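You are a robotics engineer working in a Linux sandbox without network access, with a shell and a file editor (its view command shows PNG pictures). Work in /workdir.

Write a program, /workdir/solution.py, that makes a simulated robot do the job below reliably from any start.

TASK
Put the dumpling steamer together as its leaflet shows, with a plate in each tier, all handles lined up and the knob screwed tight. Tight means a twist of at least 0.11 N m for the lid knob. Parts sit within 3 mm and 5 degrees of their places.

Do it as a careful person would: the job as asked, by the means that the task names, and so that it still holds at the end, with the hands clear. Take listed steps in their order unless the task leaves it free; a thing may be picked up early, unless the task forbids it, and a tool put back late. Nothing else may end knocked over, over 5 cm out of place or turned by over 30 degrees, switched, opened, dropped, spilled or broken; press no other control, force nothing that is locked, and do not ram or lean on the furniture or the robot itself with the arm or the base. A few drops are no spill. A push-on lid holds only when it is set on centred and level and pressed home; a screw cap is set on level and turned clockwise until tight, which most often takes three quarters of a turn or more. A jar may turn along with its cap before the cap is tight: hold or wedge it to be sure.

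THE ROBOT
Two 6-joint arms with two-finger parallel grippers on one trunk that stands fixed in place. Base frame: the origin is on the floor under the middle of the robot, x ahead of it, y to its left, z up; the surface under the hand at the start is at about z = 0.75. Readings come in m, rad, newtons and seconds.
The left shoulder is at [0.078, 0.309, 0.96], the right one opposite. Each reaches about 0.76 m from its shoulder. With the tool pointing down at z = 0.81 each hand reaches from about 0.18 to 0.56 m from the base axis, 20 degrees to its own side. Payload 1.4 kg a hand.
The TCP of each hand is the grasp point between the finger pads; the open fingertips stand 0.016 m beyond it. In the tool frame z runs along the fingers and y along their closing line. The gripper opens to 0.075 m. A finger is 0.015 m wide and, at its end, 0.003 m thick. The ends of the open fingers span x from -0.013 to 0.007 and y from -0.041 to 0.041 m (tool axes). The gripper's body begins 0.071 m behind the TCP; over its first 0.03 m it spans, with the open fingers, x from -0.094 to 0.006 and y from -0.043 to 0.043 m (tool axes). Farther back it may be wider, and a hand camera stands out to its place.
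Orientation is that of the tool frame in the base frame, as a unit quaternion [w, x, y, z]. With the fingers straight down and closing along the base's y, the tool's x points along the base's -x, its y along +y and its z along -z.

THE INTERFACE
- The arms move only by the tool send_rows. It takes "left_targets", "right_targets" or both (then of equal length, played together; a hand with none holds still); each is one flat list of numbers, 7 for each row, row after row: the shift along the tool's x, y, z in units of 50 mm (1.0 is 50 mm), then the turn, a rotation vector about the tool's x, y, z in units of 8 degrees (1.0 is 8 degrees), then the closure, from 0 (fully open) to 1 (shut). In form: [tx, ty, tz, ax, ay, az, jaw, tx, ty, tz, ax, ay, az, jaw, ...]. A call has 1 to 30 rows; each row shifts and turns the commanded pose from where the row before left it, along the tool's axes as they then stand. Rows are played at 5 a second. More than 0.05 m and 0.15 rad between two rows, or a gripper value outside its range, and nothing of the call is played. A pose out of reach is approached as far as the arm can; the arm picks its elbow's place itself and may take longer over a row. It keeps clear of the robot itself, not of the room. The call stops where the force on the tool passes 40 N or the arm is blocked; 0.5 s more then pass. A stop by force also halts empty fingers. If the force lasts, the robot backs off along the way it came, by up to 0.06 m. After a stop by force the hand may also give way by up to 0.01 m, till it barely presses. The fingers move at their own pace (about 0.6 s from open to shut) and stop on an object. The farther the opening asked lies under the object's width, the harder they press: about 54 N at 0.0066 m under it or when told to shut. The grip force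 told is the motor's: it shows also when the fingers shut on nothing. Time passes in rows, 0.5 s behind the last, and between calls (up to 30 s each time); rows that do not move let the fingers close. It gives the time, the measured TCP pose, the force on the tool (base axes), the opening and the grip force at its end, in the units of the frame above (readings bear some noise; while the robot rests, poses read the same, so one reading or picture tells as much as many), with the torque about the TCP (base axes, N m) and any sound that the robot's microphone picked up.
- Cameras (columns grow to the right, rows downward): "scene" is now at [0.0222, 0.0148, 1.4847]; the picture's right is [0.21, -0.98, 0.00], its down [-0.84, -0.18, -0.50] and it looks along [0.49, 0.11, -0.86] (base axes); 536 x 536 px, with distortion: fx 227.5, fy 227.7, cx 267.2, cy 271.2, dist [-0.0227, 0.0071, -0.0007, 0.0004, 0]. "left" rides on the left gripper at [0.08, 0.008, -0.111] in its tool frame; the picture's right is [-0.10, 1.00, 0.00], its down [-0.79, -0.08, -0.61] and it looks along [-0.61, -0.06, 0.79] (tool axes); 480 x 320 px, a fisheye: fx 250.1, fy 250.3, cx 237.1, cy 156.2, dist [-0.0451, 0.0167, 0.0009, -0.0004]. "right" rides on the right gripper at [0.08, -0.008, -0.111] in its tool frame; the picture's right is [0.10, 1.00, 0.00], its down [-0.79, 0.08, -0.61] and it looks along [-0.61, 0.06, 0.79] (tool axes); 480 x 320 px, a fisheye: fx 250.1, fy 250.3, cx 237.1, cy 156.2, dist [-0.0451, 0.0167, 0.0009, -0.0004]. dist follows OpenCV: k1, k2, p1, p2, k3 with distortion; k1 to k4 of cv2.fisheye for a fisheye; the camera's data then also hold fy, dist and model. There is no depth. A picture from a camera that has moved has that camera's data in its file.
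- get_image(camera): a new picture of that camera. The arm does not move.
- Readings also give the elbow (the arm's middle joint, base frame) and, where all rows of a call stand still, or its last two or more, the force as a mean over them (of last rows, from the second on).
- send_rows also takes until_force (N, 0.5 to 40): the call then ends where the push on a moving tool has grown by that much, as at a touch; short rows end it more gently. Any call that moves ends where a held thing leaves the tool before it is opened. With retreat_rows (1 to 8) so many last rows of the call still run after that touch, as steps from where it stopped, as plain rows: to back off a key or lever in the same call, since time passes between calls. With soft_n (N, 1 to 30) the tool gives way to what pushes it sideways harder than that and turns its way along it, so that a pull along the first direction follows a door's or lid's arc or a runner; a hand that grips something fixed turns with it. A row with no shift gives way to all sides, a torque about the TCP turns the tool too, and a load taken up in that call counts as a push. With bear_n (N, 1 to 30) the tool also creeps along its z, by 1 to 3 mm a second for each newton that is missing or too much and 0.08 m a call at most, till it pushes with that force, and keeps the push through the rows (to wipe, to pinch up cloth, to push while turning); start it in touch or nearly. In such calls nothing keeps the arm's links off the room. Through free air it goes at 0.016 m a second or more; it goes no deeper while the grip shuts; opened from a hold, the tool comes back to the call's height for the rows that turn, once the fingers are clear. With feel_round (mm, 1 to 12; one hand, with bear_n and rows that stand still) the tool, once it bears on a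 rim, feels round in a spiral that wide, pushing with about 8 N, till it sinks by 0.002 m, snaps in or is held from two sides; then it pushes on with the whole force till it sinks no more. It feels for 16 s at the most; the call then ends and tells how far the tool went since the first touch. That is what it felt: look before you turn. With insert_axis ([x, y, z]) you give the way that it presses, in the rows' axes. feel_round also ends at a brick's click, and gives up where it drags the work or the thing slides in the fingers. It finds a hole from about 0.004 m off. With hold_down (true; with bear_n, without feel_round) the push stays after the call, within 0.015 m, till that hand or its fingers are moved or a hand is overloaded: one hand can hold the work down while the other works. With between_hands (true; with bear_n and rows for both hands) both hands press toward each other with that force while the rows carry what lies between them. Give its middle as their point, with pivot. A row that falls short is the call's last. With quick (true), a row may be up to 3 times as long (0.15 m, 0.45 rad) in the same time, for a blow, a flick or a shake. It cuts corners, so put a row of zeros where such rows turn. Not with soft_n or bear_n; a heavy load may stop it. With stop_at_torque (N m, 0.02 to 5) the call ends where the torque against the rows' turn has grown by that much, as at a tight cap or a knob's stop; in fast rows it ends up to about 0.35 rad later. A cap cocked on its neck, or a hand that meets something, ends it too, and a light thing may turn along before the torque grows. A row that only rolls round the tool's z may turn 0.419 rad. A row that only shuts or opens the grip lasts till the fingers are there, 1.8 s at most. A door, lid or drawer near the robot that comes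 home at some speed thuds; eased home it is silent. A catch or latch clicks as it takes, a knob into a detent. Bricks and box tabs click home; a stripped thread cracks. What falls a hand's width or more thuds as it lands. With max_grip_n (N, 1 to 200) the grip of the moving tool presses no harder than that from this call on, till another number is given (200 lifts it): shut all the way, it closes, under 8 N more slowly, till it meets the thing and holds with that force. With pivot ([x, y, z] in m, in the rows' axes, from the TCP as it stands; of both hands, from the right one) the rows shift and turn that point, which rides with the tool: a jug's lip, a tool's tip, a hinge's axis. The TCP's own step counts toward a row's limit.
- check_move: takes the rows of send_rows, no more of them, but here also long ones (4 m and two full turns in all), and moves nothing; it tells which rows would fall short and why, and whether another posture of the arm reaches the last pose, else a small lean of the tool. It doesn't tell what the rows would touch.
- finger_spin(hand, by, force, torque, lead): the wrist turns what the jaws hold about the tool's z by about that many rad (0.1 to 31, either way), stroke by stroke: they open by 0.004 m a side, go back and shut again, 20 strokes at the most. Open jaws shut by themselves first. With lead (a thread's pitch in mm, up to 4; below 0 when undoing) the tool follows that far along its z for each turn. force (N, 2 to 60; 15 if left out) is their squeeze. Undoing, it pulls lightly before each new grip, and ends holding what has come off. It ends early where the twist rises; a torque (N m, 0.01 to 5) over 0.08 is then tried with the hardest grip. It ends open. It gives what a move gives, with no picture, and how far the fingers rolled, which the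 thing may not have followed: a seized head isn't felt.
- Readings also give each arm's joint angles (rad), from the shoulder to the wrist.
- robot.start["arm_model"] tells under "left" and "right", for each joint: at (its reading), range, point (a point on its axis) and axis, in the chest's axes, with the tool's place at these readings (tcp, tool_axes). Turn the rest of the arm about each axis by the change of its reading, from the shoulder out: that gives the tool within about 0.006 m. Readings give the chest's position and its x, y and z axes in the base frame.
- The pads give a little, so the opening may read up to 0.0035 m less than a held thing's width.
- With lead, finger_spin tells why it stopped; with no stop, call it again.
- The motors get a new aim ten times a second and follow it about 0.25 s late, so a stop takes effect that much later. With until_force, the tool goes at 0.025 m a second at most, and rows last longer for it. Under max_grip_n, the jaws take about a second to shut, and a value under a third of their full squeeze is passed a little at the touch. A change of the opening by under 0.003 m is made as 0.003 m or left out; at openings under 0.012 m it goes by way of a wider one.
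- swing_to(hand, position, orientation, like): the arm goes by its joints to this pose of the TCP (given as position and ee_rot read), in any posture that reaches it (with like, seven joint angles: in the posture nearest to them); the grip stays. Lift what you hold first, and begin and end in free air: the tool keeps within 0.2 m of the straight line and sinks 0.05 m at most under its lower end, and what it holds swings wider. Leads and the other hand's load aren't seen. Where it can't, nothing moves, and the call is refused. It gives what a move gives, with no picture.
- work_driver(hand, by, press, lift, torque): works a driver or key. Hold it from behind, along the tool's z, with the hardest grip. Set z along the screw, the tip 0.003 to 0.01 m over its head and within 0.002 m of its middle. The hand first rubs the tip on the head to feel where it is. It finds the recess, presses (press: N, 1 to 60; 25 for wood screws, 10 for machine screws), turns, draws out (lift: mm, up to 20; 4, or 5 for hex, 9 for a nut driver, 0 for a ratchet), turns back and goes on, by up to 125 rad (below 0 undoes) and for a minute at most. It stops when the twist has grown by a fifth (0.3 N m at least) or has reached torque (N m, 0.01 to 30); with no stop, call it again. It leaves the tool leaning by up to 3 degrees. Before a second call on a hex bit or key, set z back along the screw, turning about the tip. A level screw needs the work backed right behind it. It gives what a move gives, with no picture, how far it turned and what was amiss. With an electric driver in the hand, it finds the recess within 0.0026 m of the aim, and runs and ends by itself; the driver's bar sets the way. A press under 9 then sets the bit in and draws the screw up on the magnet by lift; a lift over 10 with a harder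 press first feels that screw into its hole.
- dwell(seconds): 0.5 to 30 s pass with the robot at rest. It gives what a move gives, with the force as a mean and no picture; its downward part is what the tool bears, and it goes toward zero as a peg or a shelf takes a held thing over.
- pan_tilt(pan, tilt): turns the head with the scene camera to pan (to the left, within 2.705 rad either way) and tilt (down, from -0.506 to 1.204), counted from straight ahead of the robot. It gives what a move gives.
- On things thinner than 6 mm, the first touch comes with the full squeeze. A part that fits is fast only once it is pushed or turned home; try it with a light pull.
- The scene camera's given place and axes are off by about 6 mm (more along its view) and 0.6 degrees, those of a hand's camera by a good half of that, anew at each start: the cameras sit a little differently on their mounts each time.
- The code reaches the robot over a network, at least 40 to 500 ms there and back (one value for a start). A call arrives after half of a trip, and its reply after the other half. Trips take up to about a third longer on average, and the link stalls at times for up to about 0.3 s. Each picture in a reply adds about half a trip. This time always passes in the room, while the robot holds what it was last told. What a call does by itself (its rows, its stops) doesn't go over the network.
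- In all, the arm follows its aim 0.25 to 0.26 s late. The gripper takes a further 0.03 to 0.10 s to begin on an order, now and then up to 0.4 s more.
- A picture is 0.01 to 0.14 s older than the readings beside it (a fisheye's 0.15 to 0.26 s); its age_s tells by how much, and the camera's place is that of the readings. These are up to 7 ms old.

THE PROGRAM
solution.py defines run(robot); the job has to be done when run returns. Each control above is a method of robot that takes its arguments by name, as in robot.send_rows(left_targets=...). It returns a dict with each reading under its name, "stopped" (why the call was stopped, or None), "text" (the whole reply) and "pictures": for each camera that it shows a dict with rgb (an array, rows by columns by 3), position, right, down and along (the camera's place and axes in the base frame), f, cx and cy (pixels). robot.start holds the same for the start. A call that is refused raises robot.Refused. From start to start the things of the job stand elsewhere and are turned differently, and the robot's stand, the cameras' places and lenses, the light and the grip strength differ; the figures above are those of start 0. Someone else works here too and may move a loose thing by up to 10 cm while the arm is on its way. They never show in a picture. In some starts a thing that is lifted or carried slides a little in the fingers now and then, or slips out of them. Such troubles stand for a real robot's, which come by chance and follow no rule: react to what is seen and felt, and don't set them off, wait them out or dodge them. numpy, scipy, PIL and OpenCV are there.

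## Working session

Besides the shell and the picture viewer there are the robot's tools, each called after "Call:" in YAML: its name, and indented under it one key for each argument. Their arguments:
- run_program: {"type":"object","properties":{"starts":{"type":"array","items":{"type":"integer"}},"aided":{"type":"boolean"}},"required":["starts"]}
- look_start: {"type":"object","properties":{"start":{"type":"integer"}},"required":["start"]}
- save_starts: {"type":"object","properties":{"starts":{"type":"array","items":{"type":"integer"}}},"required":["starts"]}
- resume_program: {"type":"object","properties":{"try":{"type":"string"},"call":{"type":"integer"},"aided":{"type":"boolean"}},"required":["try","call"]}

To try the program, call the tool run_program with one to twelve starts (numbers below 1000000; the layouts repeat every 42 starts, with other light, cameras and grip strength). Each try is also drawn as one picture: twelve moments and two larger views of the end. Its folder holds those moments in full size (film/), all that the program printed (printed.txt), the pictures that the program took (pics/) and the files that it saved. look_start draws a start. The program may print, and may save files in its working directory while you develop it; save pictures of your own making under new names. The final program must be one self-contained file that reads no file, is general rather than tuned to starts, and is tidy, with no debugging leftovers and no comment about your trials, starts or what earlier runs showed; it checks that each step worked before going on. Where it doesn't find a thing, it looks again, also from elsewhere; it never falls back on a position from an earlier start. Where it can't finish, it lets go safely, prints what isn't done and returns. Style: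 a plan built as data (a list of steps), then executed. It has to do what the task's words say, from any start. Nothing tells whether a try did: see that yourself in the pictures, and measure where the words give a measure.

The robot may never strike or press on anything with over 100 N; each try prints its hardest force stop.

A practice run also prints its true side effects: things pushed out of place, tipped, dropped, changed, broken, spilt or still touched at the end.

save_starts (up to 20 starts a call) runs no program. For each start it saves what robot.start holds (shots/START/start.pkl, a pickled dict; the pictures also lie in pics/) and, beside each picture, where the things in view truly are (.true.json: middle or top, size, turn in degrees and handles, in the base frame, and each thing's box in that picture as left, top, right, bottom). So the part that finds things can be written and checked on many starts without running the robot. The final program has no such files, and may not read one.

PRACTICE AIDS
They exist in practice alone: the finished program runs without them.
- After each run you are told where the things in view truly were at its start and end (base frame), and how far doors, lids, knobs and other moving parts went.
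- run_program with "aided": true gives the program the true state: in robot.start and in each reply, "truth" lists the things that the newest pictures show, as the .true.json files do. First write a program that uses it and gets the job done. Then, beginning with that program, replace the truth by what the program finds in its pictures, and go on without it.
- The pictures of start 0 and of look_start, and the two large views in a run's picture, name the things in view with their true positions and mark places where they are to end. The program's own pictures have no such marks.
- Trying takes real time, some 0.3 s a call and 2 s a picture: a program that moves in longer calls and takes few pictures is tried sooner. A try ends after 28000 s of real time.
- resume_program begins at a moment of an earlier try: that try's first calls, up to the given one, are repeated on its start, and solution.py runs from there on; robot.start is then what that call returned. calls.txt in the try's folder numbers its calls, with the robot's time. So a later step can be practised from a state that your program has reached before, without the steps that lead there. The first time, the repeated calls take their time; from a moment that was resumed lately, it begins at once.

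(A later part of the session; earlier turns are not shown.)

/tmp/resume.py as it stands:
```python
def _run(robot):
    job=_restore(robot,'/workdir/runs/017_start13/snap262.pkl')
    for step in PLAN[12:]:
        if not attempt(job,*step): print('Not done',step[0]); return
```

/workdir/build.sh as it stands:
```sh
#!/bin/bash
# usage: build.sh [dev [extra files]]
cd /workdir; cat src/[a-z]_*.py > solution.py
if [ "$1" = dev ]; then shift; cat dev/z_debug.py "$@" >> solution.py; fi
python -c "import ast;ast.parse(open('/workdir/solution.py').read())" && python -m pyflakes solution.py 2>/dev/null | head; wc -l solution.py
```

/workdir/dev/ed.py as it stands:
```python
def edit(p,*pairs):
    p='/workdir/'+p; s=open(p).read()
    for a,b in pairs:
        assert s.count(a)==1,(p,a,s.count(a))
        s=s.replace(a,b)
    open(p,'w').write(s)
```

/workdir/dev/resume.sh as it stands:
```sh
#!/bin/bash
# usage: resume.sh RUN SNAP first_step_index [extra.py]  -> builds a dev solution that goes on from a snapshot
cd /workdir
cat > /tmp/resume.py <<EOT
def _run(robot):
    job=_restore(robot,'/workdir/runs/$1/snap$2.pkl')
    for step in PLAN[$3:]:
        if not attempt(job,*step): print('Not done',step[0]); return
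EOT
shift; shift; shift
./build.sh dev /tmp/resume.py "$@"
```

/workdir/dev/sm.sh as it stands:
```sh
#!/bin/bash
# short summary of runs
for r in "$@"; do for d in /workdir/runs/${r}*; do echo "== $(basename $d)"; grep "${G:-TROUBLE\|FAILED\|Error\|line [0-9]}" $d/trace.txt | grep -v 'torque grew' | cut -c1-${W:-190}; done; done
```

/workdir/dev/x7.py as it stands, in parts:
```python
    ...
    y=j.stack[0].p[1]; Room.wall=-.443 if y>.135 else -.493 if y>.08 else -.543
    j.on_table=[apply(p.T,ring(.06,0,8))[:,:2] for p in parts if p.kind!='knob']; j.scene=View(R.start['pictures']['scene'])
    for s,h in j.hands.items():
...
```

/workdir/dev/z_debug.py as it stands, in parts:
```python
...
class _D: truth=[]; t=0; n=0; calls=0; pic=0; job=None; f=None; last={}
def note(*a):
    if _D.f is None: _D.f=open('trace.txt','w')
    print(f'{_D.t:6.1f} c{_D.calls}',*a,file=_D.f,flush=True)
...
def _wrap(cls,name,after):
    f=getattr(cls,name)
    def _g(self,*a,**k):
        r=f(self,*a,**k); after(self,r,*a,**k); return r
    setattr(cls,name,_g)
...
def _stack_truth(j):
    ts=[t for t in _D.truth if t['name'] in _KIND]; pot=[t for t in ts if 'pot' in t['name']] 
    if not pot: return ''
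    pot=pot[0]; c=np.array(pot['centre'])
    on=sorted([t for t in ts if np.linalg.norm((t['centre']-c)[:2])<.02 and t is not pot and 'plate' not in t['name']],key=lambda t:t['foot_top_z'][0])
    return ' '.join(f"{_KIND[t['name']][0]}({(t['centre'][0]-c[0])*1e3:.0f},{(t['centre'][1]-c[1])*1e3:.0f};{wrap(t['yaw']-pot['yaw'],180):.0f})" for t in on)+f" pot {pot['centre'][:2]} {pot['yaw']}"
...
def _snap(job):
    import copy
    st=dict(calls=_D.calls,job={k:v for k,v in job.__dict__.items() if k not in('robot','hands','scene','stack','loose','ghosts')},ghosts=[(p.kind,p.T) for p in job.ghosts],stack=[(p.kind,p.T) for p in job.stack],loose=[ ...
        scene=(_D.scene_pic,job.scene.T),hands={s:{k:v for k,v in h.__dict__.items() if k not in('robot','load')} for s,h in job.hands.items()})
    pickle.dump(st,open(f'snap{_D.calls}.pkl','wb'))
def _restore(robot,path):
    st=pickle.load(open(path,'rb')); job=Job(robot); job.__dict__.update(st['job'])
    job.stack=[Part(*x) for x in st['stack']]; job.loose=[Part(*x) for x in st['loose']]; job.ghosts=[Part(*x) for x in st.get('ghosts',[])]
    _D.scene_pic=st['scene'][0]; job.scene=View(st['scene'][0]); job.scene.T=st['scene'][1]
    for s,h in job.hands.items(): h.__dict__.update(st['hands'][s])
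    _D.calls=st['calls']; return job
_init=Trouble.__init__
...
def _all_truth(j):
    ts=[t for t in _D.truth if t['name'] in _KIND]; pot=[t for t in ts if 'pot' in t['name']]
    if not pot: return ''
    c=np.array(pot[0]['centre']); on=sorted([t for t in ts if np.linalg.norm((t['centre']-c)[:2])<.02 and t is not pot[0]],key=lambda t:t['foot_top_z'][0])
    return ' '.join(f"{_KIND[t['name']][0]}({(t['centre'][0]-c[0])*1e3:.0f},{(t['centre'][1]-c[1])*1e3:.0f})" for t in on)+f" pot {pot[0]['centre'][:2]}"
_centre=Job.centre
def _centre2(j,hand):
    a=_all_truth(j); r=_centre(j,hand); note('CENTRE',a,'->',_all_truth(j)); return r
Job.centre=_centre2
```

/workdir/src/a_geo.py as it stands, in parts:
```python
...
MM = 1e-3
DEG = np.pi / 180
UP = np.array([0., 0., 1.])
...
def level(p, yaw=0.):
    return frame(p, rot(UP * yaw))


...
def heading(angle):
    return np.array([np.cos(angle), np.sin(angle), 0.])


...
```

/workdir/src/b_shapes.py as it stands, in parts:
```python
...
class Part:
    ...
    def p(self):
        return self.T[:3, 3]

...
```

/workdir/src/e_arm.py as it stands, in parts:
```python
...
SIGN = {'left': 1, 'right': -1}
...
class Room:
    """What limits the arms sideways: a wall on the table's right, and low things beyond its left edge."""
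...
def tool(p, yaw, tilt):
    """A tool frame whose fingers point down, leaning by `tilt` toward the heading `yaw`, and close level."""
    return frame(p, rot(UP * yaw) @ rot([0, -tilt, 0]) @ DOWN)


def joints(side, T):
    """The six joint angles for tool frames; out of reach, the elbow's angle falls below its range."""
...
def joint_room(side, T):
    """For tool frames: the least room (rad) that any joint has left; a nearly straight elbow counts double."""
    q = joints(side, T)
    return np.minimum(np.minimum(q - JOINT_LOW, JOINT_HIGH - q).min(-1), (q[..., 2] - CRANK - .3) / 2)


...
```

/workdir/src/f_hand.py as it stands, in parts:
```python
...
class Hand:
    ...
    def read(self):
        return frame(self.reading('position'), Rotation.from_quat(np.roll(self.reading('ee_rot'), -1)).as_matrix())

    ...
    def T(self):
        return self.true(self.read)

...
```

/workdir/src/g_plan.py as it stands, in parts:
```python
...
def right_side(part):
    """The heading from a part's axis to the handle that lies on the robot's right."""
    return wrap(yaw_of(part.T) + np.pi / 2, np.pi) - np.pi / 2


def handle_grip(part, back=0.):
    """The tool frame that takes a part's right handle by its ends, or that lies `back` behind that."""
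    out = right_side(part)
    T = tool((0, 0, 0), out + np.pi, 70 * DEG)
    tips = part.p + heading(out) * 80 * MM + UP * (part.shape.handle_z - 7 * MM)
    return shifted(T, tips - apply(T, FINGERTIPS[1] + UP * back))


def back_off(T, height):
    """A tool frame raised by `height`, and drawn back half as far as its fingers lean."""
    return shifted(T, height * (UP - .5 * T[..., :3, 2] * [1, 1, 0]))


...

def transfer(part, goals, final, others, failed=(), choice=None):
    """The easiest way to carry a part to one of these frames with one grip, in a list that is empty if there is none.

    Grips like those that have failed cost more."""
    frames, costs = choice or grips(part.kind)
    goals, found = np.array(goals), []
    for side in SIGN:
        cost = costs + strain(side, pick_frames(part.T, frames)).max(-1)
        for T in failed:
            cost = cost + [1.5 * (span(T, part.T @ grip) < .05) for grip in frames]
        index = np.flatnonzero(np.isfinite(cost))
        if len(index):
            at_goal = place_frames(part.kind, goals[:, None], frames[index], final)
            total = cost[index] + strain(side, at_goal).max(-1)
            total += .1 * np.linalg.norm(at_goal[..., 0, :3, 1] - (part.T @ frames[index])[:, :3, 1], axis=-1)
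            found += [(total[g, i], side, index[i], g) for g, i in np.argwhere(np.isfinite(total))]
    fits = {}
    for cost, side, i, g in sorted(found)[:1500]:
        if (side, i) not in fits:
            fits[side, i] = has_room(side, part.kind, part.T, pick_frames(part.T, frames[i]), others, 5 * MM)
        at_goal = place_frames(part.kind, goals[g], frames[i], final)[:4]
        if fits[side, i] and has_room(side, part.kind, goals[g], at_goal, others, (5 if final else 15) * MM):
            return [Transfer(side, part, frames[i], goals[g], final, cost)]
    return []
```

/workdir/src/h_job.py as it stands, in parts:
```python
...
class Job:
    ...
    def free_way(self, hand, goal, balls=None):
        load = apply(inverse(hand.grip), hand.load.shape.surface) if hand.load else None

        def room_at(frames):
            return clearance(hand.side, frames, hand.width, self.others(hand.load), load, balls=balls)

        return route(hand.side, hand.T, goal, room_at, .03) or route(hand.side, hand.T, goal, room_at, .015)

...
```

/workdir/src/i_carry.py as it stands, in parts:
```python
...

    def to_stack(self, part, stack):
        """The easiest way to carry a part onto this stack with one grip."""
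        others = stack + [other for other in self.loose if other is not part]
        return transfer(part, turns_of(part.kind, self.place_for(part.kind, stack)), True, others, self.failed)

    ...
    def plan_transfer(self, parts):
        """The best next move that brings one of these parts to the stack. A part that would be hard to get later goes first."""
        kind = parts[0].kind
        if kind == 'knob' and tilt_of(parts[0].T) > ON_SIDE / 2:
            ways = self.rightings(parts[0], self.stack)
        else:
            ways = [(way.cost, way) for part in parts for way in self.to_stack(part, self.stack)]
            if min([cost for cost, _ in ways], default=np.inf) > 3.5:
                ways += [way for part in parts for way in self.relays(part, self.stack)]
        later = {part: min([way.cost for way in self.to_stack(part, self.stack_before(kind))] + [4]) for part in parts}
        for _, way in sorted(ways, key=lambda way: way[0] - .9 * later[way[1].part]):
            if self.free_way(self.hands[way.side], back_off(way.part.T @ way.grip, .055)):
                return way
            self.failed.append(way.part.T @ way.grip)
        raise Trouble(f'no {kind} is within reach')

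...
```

```bash
cd /workdir; python - <<'EOF'
exec(open('dev/ed.py').read())
edit('src/g_plan.py',("failed=(), choice=None):","failed=(), choice=None, sides=SIGN):"),("    for side in SIGN:\n        cost = costs","    for side in sides:\n        cost = costs"))
edit('src/i_carry.py',("def to_stack(self, part, stack):","def to_stack(self, part, stack, sides=SIGN):"),("True, others, self.failed)","True, others, self.failed, sides=sides)"),
('''        kind = parts[0].kind
        if kind == 'knob' and''','''        def can_start(way):
            return self.free_way(self.hands[way.side], back_off(way.part.T @ way.grip, .055))

        kind = parts[0].kind
        if kind == 'knob' and'''),
("for part in parts for way in self.to_stack(part, self.stack)]","for part in parts for side in SIGN\n                    for way in self.to_stack(part, self.stack, [side]) if can_start(way)]"),
('''            if self.free_way(self.hands[way.side], back_off(way.part.T @ way.grip, .055)):
                return way
            self.failed.append(way.part.T @ way.grip)
''','''            if can_start(way):
                return way
'''))
EOF
(python dev/x7.py $(seq 0 2 39) > /tmp/o1.txt 2>&1 &) ; python dev/x7.py $(seq 1 2 39) > /tmp/o2.txt 2>&1; sleep 8; cat /tmp/o1.txt /tmp/o2.txt | sort -n | cut -c1-150 | grep '^32\|^15\|^36\|NO\|^24\|^9 '
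sed -i "s/^    j.on_table=/    y=j.stack[0].p[1]; Room.wall=-.443 if y>.135 else -.493 if y>.08 else -.543\n    j.on_table=/" dev/x6.py
(python dev/x6.py $(seq 0 2 39) > /tmp/o1.txt 2>&1 &) ; python dev/x6.py $(seq 1 2 39) > /tmp/o2.txt 2>&1; sleep 25; cat /tmp/o1.txt /tmp/o2.txt | sort -n | cut -c1-190
```

```text
9 wall -0.443: tL0.0 pL0.0 tL0.0 pL1.5 tL0.1 pL1.7 lL0.7 3s
15 wall -0.443: tL0.0 pR3.5 tL0.1 pL0.2 tL0.2 pR0.0> pL0.3 lL1.1 3s
24 wall -0.443: tL0.2 pL2.4 tL0.0 pR1.5 tL0.1 pL0.0 lL1.5 2s
32 wall -0.493: tL0.1 pR0.5 tL0.0 pL0.0 tL0.0 pR1.0 lL0.4 2s
36 wall -0.443: tL0.0 pL0.0 tL0.1 pL1.1 tL0.2 pR2.0> pL0.4 lL1.1 2s
0 knob [ 0.49 -0.27] d 0.43 tilt 0 rank [] of 8 views [0.19 0.19 0.19]
1 knob [ 0.57 -0.35] d 0.43 tilt 0 rank [] of 14 views [0.19 0.19 0.19]
2 knob [ 0.43 -0.29] d 0.35 tilt 0 rank [0] of 12 views [0.19 0.19 0.19]
3 knob [ 0.32 -0.24] d 0.44 tilt 0 rank [0] of 10 views [0.19 0.19 0.19]
4 knob [ 0.53 -0.28] d 0.41 tilt 0 rank [] of 13 views [0.19 0.19 0.19]
5 knob [ 0.57 -0.23] d 0.36 tilt 0 rank [0] of 11 views [0.19 0.19 0.19]
6 knob [ 0.55 -0.35] d 0.45 tilt 0 rank [] of 12 views [0.19 0.19]
7 knob [ 0.28 -0.22] d 0.37 tilt 0 rank [0] of 9 views [0.19 0.19 0.19]
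8 knob [ 0.57 -0.26] d 0.41 tilt 0 rank [8] of 18 views [0.19 0.19 0.19]
9 knob [ 0.59 -0.25] d 0.43 tilt 0 rank [] of 11 views [0.19 0.19 0.19]
10 knob [ 0.45 -0.25] d 0.37 tilt 0 rank [0] of 9 views [0.19 0.19 0.19]
11 knob [ 0.47 -0.2 ] d 0.37 tilt 0 rank [0] of 11 views [0.19 0.19 0.19]
12 knob [ 0.4  -0.26] d 0.36 tilt 0 rank [0] of 11 views [0.19 0.19 0.19]
13 knob [0.53 0.08] d 0.17 tilt 0 rank [0] of 8 views [0.19 0.19 0.19] direct [0.17]
14 knob [ 0.4  -0.26] d 0.36 tilt 0 rank [0] of 14 views [0.19 0.19 0.19]
15 knob [0.35 0.11] d 0.18 tilt 0 rank [0] of 13 views [0.19 0.19 0.19] direct [0.72]
16 knob [ 0.6  -0.21] d 0.40 tilt 0 rank [0] of 14 views [0.19 0.19 0.19]
17 knob [0.34 0.12] d 0.14 tilt 0 rank [0] of 14 views [0.19 0.19 0.19] direct [0.65]
18 knob [0.27 0.15] d 0.15 tilt 0 rank [0] of 7 views [0.19 0.19 0.19] direct [2.43]
19 knob [ 0.52 -0.09] d 0.26 tilt 0 rank [0] of 13 views [0.19 0.19 0.19]
20 knob [0.21 0.07] d 0.16 tilt 0 rank [0] of 11 views [0.19 0.19 0.24] direct [] relays [(2.7, 'right', array([ 0.48, -0.07]))] 6s
21 knob [ 0.21 -0.1 ] d 0.28 tilt 180 rank [0] of 14 views [0.19 0.19 0.24]
22 knob [ 0.58 -0.34] d 0.41 tilt 0 rank [0] of 15 views [0.19 0.19 0.19]
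23 knob [0.61 0.13] d 0.14 tilt 0 rank [0] of 11 views [0.19 0.24 0.19] direct [] relays [(4.0, 'left', array([0.32, 0.26]))] 3s
24 knob [ 0.6  -0.23] d 0.41 tilt 0 rank [] of 10 views [0.19 0.19 0.19]
25 knob [ 0.52 -0.23] d 0.35 tilt 0 rank [8] of 12 views [0.19 0.19 0.19]
26 knob [ 0.41 -0.09] d 0.27 tilt 0 rank [0] of 12 views [0.19 0.19 0.19]
27 knob [ 0.39 -0.36] d 0.45 tilt 0 rank [0] of 9 views [0.19 0.19 0.19]
28 knob [0.28 0.04] d 0.17 tilt 0 rank [0] of 8 views [0.19 0.19 0.19] direct [0.21]
29 knob [ 0.52 -0.27] d 0.38 tilt 0 rank [] of 11 views [0.19 0.19 0.19]
30 knob [ 0.56 -0.25] d 0.42 tilt 0 rank [] of 12 views [0.19 0.19 0.19]
31 knob [ 0.54 -0.19] d 0.36 tilt 0 rank [] of 6 views [0.19 0.19 0.19]
32 knob [0.58 0.1 ] d 0.15 tilt 0 rank [0] of 11 views [0.19 0.24 0.23] direct [2.59]
33 knob [ 0.45 -0.31] d 0.42 tilt 0 rank [0] of 10 views [0.19 0.19 0.19]
34 knob [ 0.42 -0.33] d 0.49 tilt 180 rank [0] of 12 views [0.19 0.19 0.19]
35 knob [ 0.51 -0.27] d 0.40 tilt 0 rank [] of 15 views [0.19 0.19 0.19]
36 knob [ 0.51 -0.22] d 0.39 tilt 0 rank [0] of 11 views [0.19 0.19 0.19]
37 knob [0.58 0.04] d 0.20 tilt 0 rank [0] of 16 views [0.19 0.24 0.3 ] direct [1.46]
38 knob [ 0.57 -0.19] d 0.37 tilt 0 rank [] of 7 views [0.19 0.19 0.19]
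39 knob [ 0.4 -0. ] d 0.17 tilt 0 rank [0] of 8 views [0.19 0.19 0.19] direct [0.19]
```

```bash
cd /workdir; python - <<'EOF'
exec(open('dev/ed.py').read())
edit('dev/z_debug.py',("""def _centre2(j,hand):
    a=_all_truth(j); r=_centre(j,hand); note('CENTRE',a,'->',_all_truth(j)); return r""","""def _centre2(j,hand,*x):
    a=_all_truth(j); r=_centre(j,hand,*x); note('CENTRE',a,'->',_all_truth(j),'|',_stack_truth(j)); return r
_wrap(Hand,'creep',lambda h,r,p:note('  CREEP',p[:2]/MM,h.T[:2,3]/MM,_all_truth(_D.job)))"""),
("st=dict(calls=_D.calls,","st=dict(calls=_D.calls,wall=Room.wall,"),("    _D.calls=st['calls']; return job","    _D.calls=st['calls']; Room.wall=st.get('wall',Room.wall); return job"))
EOF
ls runs/031_start6/snap* runs/031_start9/snap* | tr '\n' ' '; dev/resume.sh 031_start6 608 15
```

```text
runs/031_start6/snap117.pkl runs/031_start6/snap14.pkl runs/031_start6/snap140.pkl runs/031_start6/snap144.pkl runs/031_start6/snap180.pkl runs/031_start6/snap21.pkl runs/031_start6/snap210.pkl runs/031_start6/snap214.pkl runs/031_start6/snap270.pkl runs/031_start6/snap316.pkl runs/031_start6/snap320.pkl runs/031_start6/snap388.pkl runs/031_start6/snap51.pkl runs/031_start6/snap55.pkl runs/031_start6/snap608.pkl runs/031_start6/snap710.pkl runs/031_start6/snap714.pkl runs/031_start9/snap107.pkl runs/031_start9/snap111.pkl runs/031_start9/snap14.pkl runs/031_start9/snap153.pkl runs/031_start9/snap183.pkl runs/031_start9/snap187.pkl runs/031_start9/snap19.pkl runs/031_start9/snap239.pkl runs/031_start9/snap268.pkl runs/031_start9/snap272.pkl runs/031_start9/snap335.pkl runs/031_start9/snap43.pkl runs/031_start9/snap461.pkl runs/031_start9/snap47.pkl runs/031_start9/snap511.pkl runs/031_start9/snap514.pkl runs/031_start9/snap80.pkl 2153 solution.py
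```

Call:
resume_program:
  try: "031_start6"
  call: 608
  aided: true

```text
start 6: the program ran to its end; ended at 1426 s after 96 calls; force stops 0; side effects: none; picture: runs/032_start6/film.png
truly, at the start (base frame, m): steamer pot middle [0.519, 0.098, 0.785], turned -90.0 degrees; steamer tier middle [0.438, 0.367, 0.784], turned -64.0 degrees; perforated plate middle [0.414, -0.108, 0.77], turned -91.0 degrees; steamer tier middle [0.608, 0.361, 0.784], turned -64.0 degrees; perforated plate middle [0.676, -0.112, 0.769], turned 161.0 degrees; steamer tier middle [0.445, 0.557, 0.784], turned -64.0 degrees; perforated plate middle [0.433, -0.309, 0.77], turned -164.0 degrees; steamer lid middle [0.615, 0.551, 0.78], turned -64.0 degrees; lid knob middle [0.547, -0.351, 0.77], turned 176.0 degrees; plate board middle [0.494, -0.191, 0.754], turned -91.0 degrees; tier board middle [0.527, 0.459, 0.754], turned -92.0 degrees
truly, at the end (base frame, m): steamer pot middle [0.519, 0.099, 0.785], turned -90.0 degrees; steamer tier middle [0.52, 0.1, 0.836], turned -90.0 degrees; steamer tier middle [0.52, 0.1, 0.92], turned -90.0 degrees; steamer tier middle [0.52, 0.098, 0.878], turned -89.0 degrees; perforated plate middle [0.519, 0.1, 0.878], turned -163.0 degrees; steamer lid middle [0.52, 0.099, 0.958], turned -90.0 degrees; lid knob middle [0.52, 0.099, 0.98], turned -173.0 degrees; plate board middle [0.494, -0.191, 0.754], turned -91.0 degrees
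time 1425.7 calls 704 pics 6 cpu 15
```

```bash
cd /workdir; grep 'CREEP\|CENTRE\|STACK\|left centre' runs/032_start6/trace.txt | cut -c1-230
```

```text
1265.2 c611     STACK est t(0.5,-0.5;0.1) t(2.1,0.4;-0.5) t(3.4,0.1;-0.3) l(1.5,2.0;0.8) TRUE t(1,2;0) t(3,3;0) t(5,2;0) l(6,1;-1) k(6,1;-83) pot [0.518, 0.098] -90.0
1295.5 c625 left centre<straighten n1 to [523 103 998] off [-12.1   1.6   1.1] 1.9 F [-6.2  1.2 -0.5] Tz 0.08 
1298.8 c626 left centre<straighten n1 to [508 102 997] off [6.5 0.5 0.6] 1.7 F [ 3.5 -0.4  1.5] Tz -0.06 
1304.8 c630   CREEP [521.5 103.3] [521.2 103.2] t(0,1) p(1,-1) t(2,2) p(1,3) t(4,1) p(6,2) l(6,1) k(7,1) pot [0.519, 0.099]
1311.0 c634   CREEP [511.0 103.3] [511.8 103.4] t(0,1) p(1,-1) t(2,2) p(1,3) t(1,3) p(3,3) l(0,3) k(-1,3) pot [0.519, 0.099]
1314.9 c637   CREEP [517.3 103.3] [516.8 103.5] t(0,1) p(1,-1) t(2,2) p(1,3) t(1,3) p(3,3) l(3,2) k(3,2) pot [0.519, 0.099]
1319.5 c641   CREEP [515.2 103.3] [515.8 104.0] t(0,1) p(1,-1) t(2,2) p(1,3) t(1,3) p(3,3) l(2,2) k(2,2) pot [0.519, 0.099]
1321.7 c642 left centre<straighten n1 to [515 110 997] off [-0.4 -9.9  0.8] 1.8 F [ 2.8 -3.3  2.0] Tz 0.06 
1325.1 c643 left centre<straighten n1 to [516  94 998] off [0.3 7.7 1.1] 1.3 F [-1.0  2.5 -0.4] Tz -0.01 
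1331.3 c647   CREEP [515.2 108.5] [514.9 107.7] t(0,1) p(1,-1) t(2,0) p(1,2) t(1,2) p(3,3) l(1,4) k(1,5) pot [0.519, 0.099]
1336.9 c651   CREEP [515.2  98.0] [515.3  99.3] t(0,1) p(1,-1) t(2,0) p(1,2) t(1,2) p(3,3) l(2,0) k(2,0) pot [0.519, 0.099]
1341.7 c655   CREEP [515.2 104.3] [515.1 104.4] t(1,1) p(1,-1) t(2,0) p(1,2) t(2,1) p(3,2) l(1,2) k(1,2) pot [0.519, 0.099]
1346.4 c659   CREEP [515.2 102.2] [515.4 103.2] t(1,1) p(1,-1) t(2,0) p(1,2) t(2,1) p(3,2) l(2,2) k(2,2) pot [0.519, 0.099]
1348.5 c660 left centre<straighten n1 to [522 103 997] off [-10.0  -0.7   0.7] 1.6 F [-5.8  0.1 -0.9] Tz 0.07 
1351.9 c661 left centre<straighten n1 to [507 102 998] off [ 8.8 -1.4  0.9] 2.4 F [ 4.8 -0.5  1.4] Tz -0.07 
1358.1 c665   CREEP [520.9 102.2] [520.0 102.3] t(1,1) p(1,-1) t(1,1) p(0,3) t(3,1) p(5,2) l(5,0) k(5,0) pot [0.519, 0.099]
1364.0 c669   CREEP [510.4 102.2] [510.1 101.7] t(1,1) p(1,-1) t(1,1) p(0,3) t(0,2) p(1,2) l(-2,2) k(-2,2) pot [0.519, 0.099]
1369.4 c673   CREEP [516.7 102.2] [515.7 102.4] t(1,1) p(1,-1) t(1,1) p(0,3) t(0,2) p(1,2) l(1,1) k(1,0) pot [0.519, 0.099]
1374.2 c677   CREEP [514.6 102.2] [515.3 102.5] t(1,1) p(1,-1) t(1,1) p(0,3) t(0,2) p(1,2) l(1,1) k(1,1) pot [0.519, 0.099]
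1376.4 c678 left centre<straighten n1 to [515 109 997] off [ -1.7 -10.2  -0.1] 1.7 F [-0.4 -2.3  0.4] Tz 0.07 
1379.8 c679 left centre<straighten n1 to [515  93 997] off [-1.0  7.5  0.6] 1.5 F [-4.4  4.1 -0.6] Tz -0.03 
1386.1 c683   CREEP [514.6 107.2] [514.5 106.2] t(1,1) p(1,-1) t(1,-1) p(0,1) t(0,1) p(2,2) l(0,3) k(0,3) pot [0.519, 0.099]
1391.7 c687   CREEP [514.6  96.7] [514.3  98.2] t(1,1) p(1,-1) t(1,-1) p(0,1) t(1,1) p(2,2) l(2,-1) k(2,-1) pot [0.519, 0.099]
1396.8 c691   CREEP [514.6 103.0] [514.7 102.2] t(1,1) p(1,-1) t(1,-1) p(0,1) t(1,1) p(2,1) l(0,0) k(0,0) pot [0.519, 0.099]
1401.4 c695   CREEP [514.6 100.9] [514.1 101.1] t(1,1) p(1,-1) t(1,-1) p(0,1) t(1,1) p(2,1) l(1,0) k(1,0) pot [0.519, 0.099]
1401.4 c695 CENTRE t(1,2) p(2,0) t(3,3) p(2,4) t(5,2) p(7,3) l(5,2) k(5,2) pot [0.518, 0.098] -> t(1,1) p(1,-1) t(1,-1) p(0,1) t(1,1) p(2,1) l(1,0) k(1,0) pot [0.519, 0.099] | t(1,1;0) t(1,-1;1) t(1,1;0) l(1,0;0) k(1,0;-83) pot [0
1414.8 c701     STACK est t(0.5,0.1;0.3) t(1.0,-0.6;0.6) t(0.2,0.1;0.1) l(0.0,-0.2;0.3) TRUE t(1,1;0) t(1,-1;1) t(1,1;0) l(1,0;0) k(1,0;-83) pot [0.519, 0.099] -90.0
```

```bash
cd /workdir; ./build.sh dev
```

```text
2149 solution.py
```

Call:
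run_program:
  starts: [16,24,15,36]
  aided: true

```text
start 16: the program ran to its end; ended at 1351 s after 700 calls; force stops 0; side effects: none; picture: runs/033_start16/film.png
truly, at the start (base frame, m): steamer pot middle [0.475, 0.168, 0.785], turned -90.0 degrees; steamer tier middle [0.365, 0.39, 0.784], turned -62.0 degrees; perforated plate middle [0.403, -0.085, 0.77], turned -113.0 degrees; steamer tier middle [0.535, 0.39, 0.784], turned -62.0 degrees; perforated plate middle [0.606, -0.031, 0.77], turned -14.0 degrees; steamer tier middle [0.365, 0.58, 0.784], turned -62.0 degrees; perforated plate middle [0.383, -0.298, 0.769], turned 171.0 degrees; steamer lid middle [0.535, 0.58, 0.78], turned -62.0 degrees; lid knob middle [0.603, -0.208, 0.77], turned -69.0 degrees; tier board middle [0.45, 0.485, 0.754], turned -90.0 degrees; plate board middle [0.45, -0.12, 0.754], turned -85.0 degrees
truly, at the end (base frame, m): steamer pot middle [0.48, 0.168, 0.785], turned -90.0 degrees; steamer tier middle [0.48, 0.167, 0.92], turned -88.0 degrees; steamer tier middle [0.48, 0.165, 0.878], turned -88.0 degrees; steamer tier middle [0.48, 0.167, 0.836], turned -88.0 degrees; steamer lid middle [0.48, 0.168, 0.958], turned -89.0 degrees; lid knob middle [0.48, 0.168, 0.98], turned -66.0 degrees; plate board middle [0.45, -0.12, 0.754], turned -85.0 degrees; tier board middle [0.45, 0.485, 0.754], turned -90.0 degrees
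time 1351.0 calls 700 pics 137 cpu 140

start 24: the program ran to its end; ended at 1372 s after 699 calls; force stops 0; side effects: none; picture: runs/033_start24/film.png
truly, at the start (base frame, m): steamer pot middle [0.462, 0.157, 0.785], turned -82.0 degrees; steamer tier middle [0.365, 0.39, 0.784], turned -62.0 degrees; perforated plate middle [0.395, -0.062, 0.77], turned 174.0 degrees; steamer tier middle [0.535, 0.39, 0.784], turned -62.0 degrees; perforated plate middle [0.637, 0.06, 0.768], turned 92.0 degrees; steamer tier middle [0.365, 0.667, 0.784], turned 34.0 degrees; perforated plate middle [0.402, -0.317, 0.768], turned 25.0 degrees; steamer lid middle [0.585, 0.621, 0.779], turned 88.0 degrees; lid knob middle [0.597, -0.233, 0.77], turned 21.0 degrees; tier board middle [0.45, 0.485, 0.754], turned -90.0 degrees; plate board middle [0.462, -0.132, 0.754], turned -87.0 degrees
truly, at the end (base frame, m): steamer pot middle [0.466, 0.16, 0.785], turned -82.0 degrees; steamer tier middle [0.466, 0.16, 0.878], turned -82.0 degrees; steamer tier middle [0.467, 0.161, 0.92], turned -83.0 degrees; steamer tier middle [0.466, 0.16, 0.836], turned -82.0 degrees; steamer lid middle [0.467, 0.161, 0.958], turned 98.0 degrees; lid knob middle [0.467, 0.161, 0.98], turned 13.0 degrees; tier board middle [0.45, 0.485, 0.754], turned -90.0 degrees; plate board middle [0.462, -0.132, 0.754], turned -87.0 degrees
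plate in the second tier: the plate does not sit in its place
time 1371.5 calls 699 pics 141 cpu 143

start 15: the program ran to its end; ended at 685 s after 448 calls; force stops 0; side effects: none; picture: runs/033_start15/film.png
truly, at the start (base frame, m): steamer pot middle [0.527, 0.165, 0.785], turned -88.0 degrees; steamer tier middle [0.415, 0.39, 0.784], turned -62.0 degrees; perforated plate middle [0.391, -0.108, 0.77], turned -90.0 degrees; steamer tier middle [0.585, 0.39, 0.784], turned -62.0 degrees; perforated plate middle [0.628, -0.278, 0.77], turned 39.0 degrees; steamer tier middle [0.415, 0.58, 0.784], turned -62.0 degrees; perforated plate middle [0.419, -0.293, 0.77], turned 23.0 degrees; steamer lid middle [0.585, 0.58, 0.78], turned -62.0 degrees; lid knob middle [0.351, 0.11, 0.762], turned -14.0 degrees; tier board middle [0.5, 0.485, 0.754], turned -90.0 degrees; plate board middle [0.52, -0.15, 0.754], turned -93.0 degrees
truly, at the end (base frame, m): steamer pot middle [0.528, 0.164, 0.785], turned -88.0 degrees; steamer tier middle [0.528, 0.164, 0.836], turned -89.0 degrees; steamer tier middle [0.529, 0.164, 0.92], turned -88.0 degrees; steamer tier middle [0.529, 0.164, 0.878], turned -89.0 degrees; steamer lid middle [0.53, 0.163, 0.958], turned -89.0 degrees; lid knob middle [0.351, 0.11, 0.762], turned -14.0 degrees; plate board middle [0.52, -0.15, 0.754], turned -93.0 degrees; tier board middle [0.5, 0.485, 0.754], turned -90.0 degrees
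line up its handles: the right hand does not get there
line up its handles: the right hand does not get there
line up its handles: the right hand does not get there
line up its handles: the right hand does not get there
line up its handles: the right hand does not get there
Not done: line up its handles; knob on the stud; screw the knob tight; straighten the stack; hands clear
time 684.8 calls 448 pics 88 cpu 60

start 36: the program ran to its end; ended at 733 s after 487 calls; force stops 0; side effects: none; picture: runs/033_start36/film.png
truly, at the start (base frame, m): steamer pot middle [0.525, 0.168, 0.785], turned -90.0 degrees; steamer tier middle [0.415, 0.39, 0.784], turned -62.0 degrees; perforated plate middle [0.43, -0.034, 0.77], turned 75.0 degrees; steamer tier middle [0.585, 0.39, 0.784], turned -62.0 degrees; perforated plate middle [0.655, -0.054, 0.77], turned -47.0 degrees; steamer tier middle [0.415, 0.58, 0.784], turned -62.0 degrees; perforated plate middle [0.362, -0.231, 0.77], turned 17.0 degrees; steamer lid middle [0.585, 0.58, 0.78], turned -62.0 degrees; lid knob middle [0.505, -0.223, 0.77], turned -102.0 degrees; plate board middle [0.494, -0.127, 0.754], turned -96.0 degrees; tier board middle [0.5, 0.485, 0.754], turned -90.0 degrees
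truly, at the end (base frame, m): steamer pot middle [0.53, 0.169, 0.785], turned -90.0 degrees; steamer tier middle [0.529, 0.167, 0.836], turned -91.0 degrees; perforated plate middle [0.531, 0.166, 0.878], turned 78.0 degrees; steamer tier middle [0.532, 0.167, 0.92], turned -90.0 degrees; steamer tier middle [0.53, 0.167, 0.878], turned -91.0 degrees; steamer lid middle [0.532, 0.168, 0.958], turned -90.0 degrees; lid knob middle [0.505, -0.223, 0.77], turned -102.0 degrees; plate board middle [0.494, -0.127, 0.754], turned -96.0 degrees; tier board middle [0.5, 0.485, 0.754], turned -90.0 degrees
first tier on the pot: the tier does not sit in its place
plate in the first tier: the left camera does not find the plate
plate in the first tier: the plate does not sit in its place
line up its handles: the right hand does not get there
line up its handles: the right hand does not get there
line up its handles: the right hand does not get there
line up its handles: the right hand does not get there
line up its handles: the right hand does not get there
Not done: line up its handles; knob on the stud; screw the knob tight; straighten the stack; hands clear
time 733.0 calls 487 pics 93 cpu 69
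```

```bash
cd /workdir; grep -A12 'DONE lid' runs/033_start15/trace.txt | cut -c1-200; G='CENTRE\|TROUBLE\|misfit' W=250 dev/sm.sh 033; cat > /tmp/a.py <<'EOF'
exec(open('/workdir/dev/vt.py').read())
for pot,yaw in (((.53,.168),-90),((.53,.168),-80),((.53,.168),-100),((.52,.1),-90),((.475,.168),-90),((.36,.1),-90),((.56,.2),-90)):
    print(pot,yaw)
    for kind,z in (('tier',.81),('tier',.852),('tier',.894),('lid',.936)):
        p=Part(kind,level((*pot,z),yaw*DEG)); out=right_side(p)
        T=tool(p.p + heading(out) * .17 + UP * .06, out + np.pi, 45 * DEG)
        print('  ',kind,'inspect',joint_room('right',T).round(2),'handle',joint_room('right',np.array([handle_grip(p,b) for b in (0,.028,.05)])),joints('right',handle_grip(p,.05)))
EOF
python /tmp/a.py
```

```text
 645.7 c416 DONE lid
 645.7 c416 STEP line up its handles
 651.5 c417 left travel<park n1 to [ 170  550 1021] off [-0.1 -0.3  1.0] 0.4 F [1.0 1.3 3.6] Tz -0.07 
 652.5 c418 right jaws 75 -> 75.0 0.1
 656.3 c419   TEXT ['right hand out of reach, approached as far as the arm can: row 16 (row 16: joint 4 at its end (1 is at the shoulder); short by 0.028 m and 0.105 rad)']
 656.3 c419 right travel<inspect n1 to [511 -22 997] off [-22.4 -15.3   1.0] 5.8 F [2.4 0.9 1.1] Tz -0.05 
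 657.1 c420   TEXT ["right hand out of reach, approached as far as the arm can: row 1 (row 1: the arm can't take that pose from this posture; short by 0.026 m and 0.105 rad)"]
 657.1 c420 right travel<inspect n1 to [512 -25 993] off [-21.8 -17.5  -3.3] 5.7 F [-1.3 -0.5  0.8] Tz -0.04 
 658.1 c421   TEXT ["right hand out of reach, approached as far as the arm can: row 1 (row 1: the arm can't take that pose from this posture; short by 0.027 m and 0.087 rad)"]
 658.1 c421 right travel<inspect n1 to [515 -25 990] off [-19.0 -18.3  -5.8] 5.5 F [-4.2 -2.4  0.6] Tz -0.08 
 658.1 c421 TROUBLE the right hand does not get there travel<inspect<askew
 658.9 c422 right jaws 75 -> 75.0 0.0
 659.9 c423   TEXT ['right hand out of reach, approached as far as the arm can: row 2 (row 2: joint 4 at its end (1 is at the shoulder); short by 0.008 m and 0.0 rad)']
== 033_start15
  78.7 c45     misfit accept<add 1.3 2.0 0.6 TRUE tier-pot [ 1.0  1.0 60.0] yaw 0 tilt 0 EST [ 1.0  0.3 62.0] yaw -0.5 tilt 0.6
 174.4 c106 CENTRE t(0,1) p(2,0) pot [0.527, 0.165] -> t(0,0) p(1,2) pot [0.528, 0.164] | t(0,0;0) pot [0.528, 0.164] -88.0
 179.1 c110     misfit accept<add 1.8 -0.1 0.4 TRUE plate-tier [ 1.0  1.0 13.5] yaw 0 tilt 0 EST [-0.4  1.9 12.9] yaw 89.9 tilt 0.4
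 220.5 c136     misfit accept<add 1.1 1.2 0.5 TRUE tier-tier [ 1.0 -1.0 42.0] yaw -1 tilt 0 EST [ 0.7 -1.0 43.2] yaw 0.3 tilt 0.5
 370.5 c235 CENTRE t(-1,-1) p(0,0) t(0,0) p(2,0) pot [0.528, 0.164] -> t(0,-1) p(1,0) t(0,1) p(0,-1) pot [0.528, 0.164] | t(0,-1;-1) t(0,1;-1) pot [0.528, 0.164] -88.0
 375.1 c239     misfit accept<add 0.5 0.1 0.5 TRUE plate-tier [ 1.0 -1.0 13.5] yaw -63 tilt 0 EST [ 0.2 -0.3 13.1] yaw -89.0 tilt 0.5
 419.8 c269     misfit accept<add 1.3 -0.2 0.7 TRUE tier-tier [ 1.0  0.0 42.0] yaw 1 tilt 0 EST [ 1.3  0.5 41.8] yaw 0.8 tilt 0.7
 594.6 c382 CENTRE t(0,-1) p(1,0) t(0,1) p(1,-1) t(0,3) p(2,3) pot [0.528, 0.164] -> t(0,0) p(1,1) t(1,0) p(3,-2) t(1,0) p(1,1) pot [0.528, 0.164] | t(0,0;-1) t(1,0;-1) t(1,0;-1) pot [0.528, 0.164] -88.0
 599.4 c386     misfit accept<add 1.6 0.3 0.7 TRUE plate-tier [ 1.0  0.0 13.5] yaw -49 tilt 0 EST [-0.8  1.5 13.3] yaw -89.7 tilt 0.7
 645.7 c416     misfit accept<add 1.8 -0.1 0.7 TRUE lid-tier [ 1.0 -1.0 42.0] yaw -1 tilt 0 EST [ 2.0 -0.2 41.9] yaw -0.4 tilt 0.7
 658.1 c421 TROUBLE the right hand does not get there travel<inspect<askew
 663.2 c427 TROUBLE the right hand does not get there travel<inspect<askew
 668.3 c433 TROUBLE the right hand does not get there travel<inspect<askew
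 673.4 c439 TROUBLE the right hand does not get there travel<inspect<askew
 678.7 c445 TROUBLE the right hand does not get there travel<inspect<askew
== 033_start16
  80.7 c42     misfit accept<add 1.4 1.4 0.5 TRUE tier-pot [ 1.0 -1.0 60.0] yaw 0 tilt 0 EST [ 1.2 -0.2 61.4] yaw 0.2 tilt 0.5
 192.5 c112 CENTRE t(0,-1) p(0,0) pot [0.475, 0.168] -> t(1,0) p(0,0) pot [0.476, 0.169] | t(1,0;0) pot [0.476, 0.169] -90.0
 197.3 c116     misfit accept<add 1.3 -0.7 2.9 TRUE plate-tier [-1.0  1.0 13.5] yaw -88 tilt 0 EST [-1.2  0.1 12.3] yaw -74.9 tilt 2.9
 237.3 c139     misfit accept<add 1.8 0.5 0.5 TRUE tier-tier [ 1.0 -1.0 42.0] yaw 0 tilt 0 EST [ 1.1 -1.5 42.5] yaw 0.8 tilt 0.5
 376.4 c220 CENTRE t(1,1) p(0,2) t(1,1) p(3,1) pot [0.476, 0.169] -> t(1,-1) p(0,0) t(0,1) p(0,-1) pot [0.479, 0.168] | t(1,-1;0) t(0,1;2) pot [0.479, 0.168] -90.0
 381.2 c224     misfit accept<add 2.5 -0.7 0.4 TRUE plate-tier [ 1.0 -1.0 13.5] yaw 75 tilt 0 EST [ 2.0 -1.4 12.3] yaw 89.7 tilt 0.4
 424.6 c248     misfit accept<add 1.7 2.3 0.9 TRUE tier-tier [ 1.0 -2.0 42.0] yaw -1 tilt 0 EST [ 1.8 -0.9 44.3] yaw -0.3 tilt 0.9
 624.0 c360 CENTRE t(1,-1) p(0,1) t(3,-1) p(4,-1) t(3,-1) p(5,-1) pot [0.479, 0.168] -> t(1,-1) p(1,1) t(2,0) p(3,-1) t(1,-1) p(1,0) pot [0.479, 0.168] | t(1,-1;1) t(2,0;-1) t(1,-1;-2) pot [0.479, 0.168] -90.0
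 628.6 c364     misfit accept<add 2.7 0.6 0.8 TRUE plate-tier [ 0.0  1.0 13.5] yaw -20 tilt 0 EST [-2.0  2.1 13.6] yaw -89.0 tilt 0.8
 678.5 c392     misfit accept<add 1.8 -0.8 2.0 TRUE lid-tier [ 0.0  0.0 42.0] yaw 1 tilt 0 EST [ 2.6 -0.0 41.2] yaw 0.5 tilt 2.0
1327.5 c691 CENTRE t(1,-1) t(1,-1) t(1,0) l(-1,0) k(-1,0) pot [0.48, 0.168] -> t(0,-1) t(0,-3) t(0,-1) l(0,-1) k(0,-1) pot [0.48, 0.168] | t(0,-1;2) t(0,-3;2) t(0,-1;2) l(0,-1;1) k(0,-1;24) pot [0.48, 0.168] -90.0
== 033_start24
  87.7 c46     misfit accept<add 0.9 1.8 0.4 TRUE tier-pot [-1.0 -1.0 60.0] yaw -1 tilt 0 EST [-0.5 -0.4 61.8] yaw 0.4 tilt 0.4
 202.1 c114 CENTRE t(-1,0) p(1,0) pot [0.462, 0.157] -> t(1,-1) p(2,1) pot [0.466, 0.158] | t(1,-1;-1) pot [0.466, 0.158] -81.0
 207.4 c118     misfit accept<add 4.4 -0.9 0.2 TRUE plate-tier [ 1.0  1.0 13.5] yaw -11 tilt 0 EST [ 4.2  1.2 12.1] yaw 75.5 tilt 0.2
 257.8 c149     misfit accept<add 1.3 1.6 1.4 TRUE tier-tier [ 1.0 -1.0 42.0] yaw 0 tilt 0 EST [ 0.6 -0.3 43.6] yaw -1.1 tilt 1.4
 389.5 c224 CENTRE t(0,-1) p(1,0) t(-1,-1) p(0,1) pot [0.466, 0.157] -> t(0,-1) p(1,1) t(1,0) p(1,1) pot [0.466, 0.158] | t(0,-1;0) t(1,0;0) pot [0.466, 0.158] -81.0
 394.7 c228     misfit accept<add 5.7 -1.2 1.4 TRUE plate-tier [ 1.0  1.0 13.5] yaw -49 tilt 0 EST [ 4.6  3.8 11.8] yaw -76.1 tilt 1.4
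 394.7 c228 TROUBLE the plate does not sit in its place add<attempt<attempt
 409.3 c235     misfit accept<add 3.1 -1.4 0.7 TRUE plate-tier [ 1.0  1.0 13.5] yaw -49 tilt 0 EST [ 3.0  0.1 11.6] yaw -76.1 tilt 0.7
 454.7 c260     misfit accept<add 1.9 1.9 0.5 TRUE tier-tier [ 1.0  0.0 42.0] yaw -1 tilt 0 EST [ 1.8  0.1 43.9] yaw 0.4 tilt 0.5
 611.0 c346 CENTRE t(0,-1) p(1,1) t(0,0) p(1,0) t(1,-1) p(2,-3) pot [0.466, 0.158] -> t(1,-1) p(2,0) t(2,-1) p(3,-1) t(2,-2) p(2,-1) pot [0.466, 0.158] | t(1,-1;0) t(2,-1;-1) t(2,-2;-2) pot [0.466, 0.158] -81.0
 615.9 c350     misfit accept<add 1.6 -0.3 1.0 TRUE plate-tier [ 0.0  1.0 13.5] yaw 71 tilt 0 EST [-0.2  1.7 12.7] yaw 74.9 tilt 1.0
 661.4 c373     misfit accept<add 1.9 -2.0 1.9 TRUE lid-tier [ 2.0  0.0 42.0] yaw 0 tilt 0 EST [ 2.6  0.1 40.0] yaw -0.4 tilt 1.9
1347.0 c689 CENTRE t(1,0) t(1,1) t(0,0) l(-1,1) k(-1,1) pot [0.466, 0.16] -> t(0,0) t(0,0) t(1,1) l(1,1) k(1,1) pot [0.466, 0.16] | t(0,0;0) t(0,0;0) t(1,1;-1) l(1,1;0) k(1,1;-85) pot [0.466, 0.16] -82.0
== 033_start36
  70.6 c42     misfit accept<add 0.6 3.7 0.5 TRUE tier-pot [-2.0 -1.0 60.0] yaw 0 tilt 0 EST [-0.4 -0.1 63.7] yaw -0.1 tilt 0.5
  70.6 c42 TROUBLE the tier does not sit in its place add<attempt<attempt
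  85.6 c49     misfit accept<add 1.5 -0.0 1.1 TRUE tier-pot [-2.0 -1.0 60.0] yaw 0 tilt 0 EST [-1.0 -0.4 59.9] yaw 0.5 tilt 1.1
 107.1 c58 TROUBLE the left camera does not find the plate look<pick<fetch
 190.6 c115 CENTRE t(0,0) p(1,1) pot [0.525, 0.167] -> t(0,0) p(0,1) pot [0.529, 0.169] | t(0,0;0) pot [0.529, 0.169] -90.0
 195.0 c119     misfit accept<add 4.2 3.0 1.8 TRUE plate-tier [ 1.0  2.0 13.5] yaw 57 tilt 0 EST [ 2.3  3.2 16.0] yaw -75.1 tilt 1.8
 195.0 c119 TROUBLE the plate does not sit in its place add<attempt<attempt
 207.7 c126     misfit accept<add 2.5 2.9 3.1 TRUE plate-tier [ 1.0  2.0 13.5] yaw 57 tilt 0 EST [ 2.2  1.3 15.9] yaw -75.1 tilt 3.1
 278.5 c180 CENTRE t(0,1) p(2,2) pot [0.529, 0.169] -> t(0,-1) p(1,1) pot [0.53, 0.169] | t(0,-1;0) pot [0.53, 0.169] -90.0
 282.8 c184     misfit accept<add 2.9 2.4 3.0 TRUE plate-tier [ 1.0  2.0 13.5] yaw 57 tilt 0 EST [-2.4  2.5 15.4] yaw -75.5 tilt 3.0
 328.0 c216     misfit accept<add 1.6 1.7 0.6 TRUE tier-tier [ 2.0  1.0 42.0] yaw 0 tilt 0 EST [ 1.1  1.3 43.7] yaw 0.3 tilt 0.6
 445.1 c292 CENTRE t(-1,-1) p(0,0) t(0,1) p(1,2) pot [0.53, 0.169] -> t(-1,-2) p(0,-1) t(-1,0) p(-1,-1) pot [0.53, 0.169] | t(-1,-2;0) t(-1,0;-1) pot [0.53, 0.169] -90.0
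 449.4 c296     misfit accept<add 0.5 0.2 0.4 TRUE plate-tier [ 2.0 -1.0 13.5] yaw -11 tilt 0 EST [-0.5  0.3 13.2] yaw -89.8 tilt 0.4
 491.9 c322     misfit accept<add 0.6 0.5 0.2 TRUE tier-tier [ 0.0 -1.0 42.0] yaw 0 tilt 0 EST [-0.5  0.3 42.5] yaw 0.4 tilt 0.2
 638.3 c416 CENTRE t(-1,-2) t(-2,-2) p(-1,-3) t(-3,-1) p(-1,0) pot [0.53, 0.169] -> t(-1,-2) t(0,-1) p(1,-3) t(0,-1) p(0,0) pot [0.53, 0.169] | t(-1,-2;-1) t(0,-1;-1) t(0,-1;-1) pot [0.53, 0.169] -90.0
 642.6 c420     misfit accept<add 3.8 0.1 0.6 TRUE plate-tier [ 1.0  1.0 13.5] yaw -74 tilt 0 EST [-0.4  3.9 13.1] yaw -89.2 tilt 0.6
 695.1 c455     misfit accept<add 1.4 0.5 0.2 TRUE lid-tier [ 0.0  1.0 42.0] yaw 0 tilt 0 EST [ 0.9  0.9 42.5] yaw 0.5 tilt 0.2
 706.8 c460 TROUBLE the right hand does not get there travel<inspect<askew
 711.9 c466 TROUBLE the right hand does not get there travel<inspect<askew
 717.0 c472 TROUBLE the right hand does not get there travel<inspect<askew
 722.2 c478 TROUBLE the right hand does not get there travel<inspect<askew
 727.3 c484 TROUBLE the right hand does not get there travel<inspect<askew
(0.53, 0.168) -90
   tier inspect 0.2 handle [0.37 0.39 0.41] [ 0.38  0.88  1.36  0.1   0.51 -0.71]
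   tier inspect 0.12 handle [0.34 0.37 0.38] [ 0.38  0.82  1.3   0.23  0.51 -0.71]
   tier inspect -0.03 handle [0.3  0.33 0.34] [ 0.38  0.77  1.21  0.36  0.51 -0.71]
   lid inspect -0.27 handle [0.28 0.3  0.31] [ 0.38  0.76  1.16  0.43  0.51 -0.71]
(0.53, 0.168) -80
   tier inspect -0.32 handle [0.08 0.07 0.05] [ 0.35  1.23  0.64  0.82  0.39 -1.09]
   tier inspect -0.44 handle [ 0.02 -0.01 -0.06] [ 0.35  1.25  0.42  1.01  0.39 -1.09]
   tier inspect -0.75 handle [-0.17 -0.19 -0.22] [ 0.35  1.26  0.1   1.33  0.39 -1.09]
   lid inspect -1.11 handle [-0.21 -0.23 -0.27] [ 0.35  1.23  0.01  1.45  0.39 -1.09]
(0.53, 0.168) -100
   tier inspect 0.41 handle [0.51 0.55 0.58] [ 0.43  0.73  1.71 -0.29  0.68 -0.46]
   tier inspect 0.36 handle [0.5  0.54 0.56] [ 0.43  0.64  1.66 -0.16  0.68 -0.46]
   tier inspect 0.29 handle [0.46 0.5  0.53] [ 0.43  0.58  1.59 -0.03  0.68 -0.46]
   lid inspect 0.19 handle [0.45 0.48 0.51] [ 0.43  0.55  1.55  0.04  0.68 -0.46]
(0.52, 0.1) -90
   tier inspect 0.32 handle [0.45 0.42 0.39] [ 0.25  0.8   1.49  0.26  0.43 -0.92]
   tier inspect 0.26 handle [0.44 0.42 0.39] [ 0.25  0.73  1.43  0.39  0.43 -0.92]
   tier inspect 0.17 handle [0.41 0.41 0.39] [ 0.25  0.68  1.33  0.52  0.43 -0.92]
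   lid inspect 0.01 handle [0.39 0.38 0.37] [ 0.25  0.67  1.29  0.59  0.43 -0.92]
(0.475, 0.168) -90
   tier inspect 0.42 handle [0.54 0.54 0.51] [ 0.42  0.71  1.7  -0.12  0.54 -0.65]
   tier inspect 0.37 handle [0.52 0.54 0.51] [ 0.42  0.63  1.65  0.02  0.54 -0.65]
   tier inspect 0.3 handle [0.49 0.51 0.51] [ 0.42  0.56  1.58  0.16  0.54 -0.65]
   lid inspect 0.2 handle [0.47 0.49 0.5 ] [ 0.42  0.54  1.53  0.22  0.54 -0.65]
(0.36, 0.1) -90
   tier inspect 0.78 handle [0.57 0.52 0.47] [ 0.38  0.32  2.34 -0.31  0.51 -0.71]
   tier inspect 0.73 handle [0.57 0.52 0.47] [ 0.38  0.2   2.28 -0.13  0.51 -0.71]
   tier inspect 0.67 handle [0.57 0.52 0.47] [ 0.38  0.1   2.19  0.05  0.51 -0.71]
   lid inspect 0.6 handle [0.57 0.52 0.47] [ 0.38  0.07  2.15  0.13  0.51 -0.71]
(0.56, 0.2) -90
   tier inspect -0.2 handle [0.18 0.23 0.25] [ 0.41  1.05  1.05  0.21  0.53 -0.66]
   tier inspect -0.29 handle [0.14 0.19 0.22] [ 0.41  1.    0.98  0.33  0.53 -0.66]
   tier inspect -0.41 handle [0.08 0.13 0.16] [ 0.41  0.98  0.85  0.48  0.53 -0.66]
   lid inspect -0.65 handle [0.04 0.09 0.12] [ 0.41  0.98  0.78  0.55  0.53 -0.66]
```

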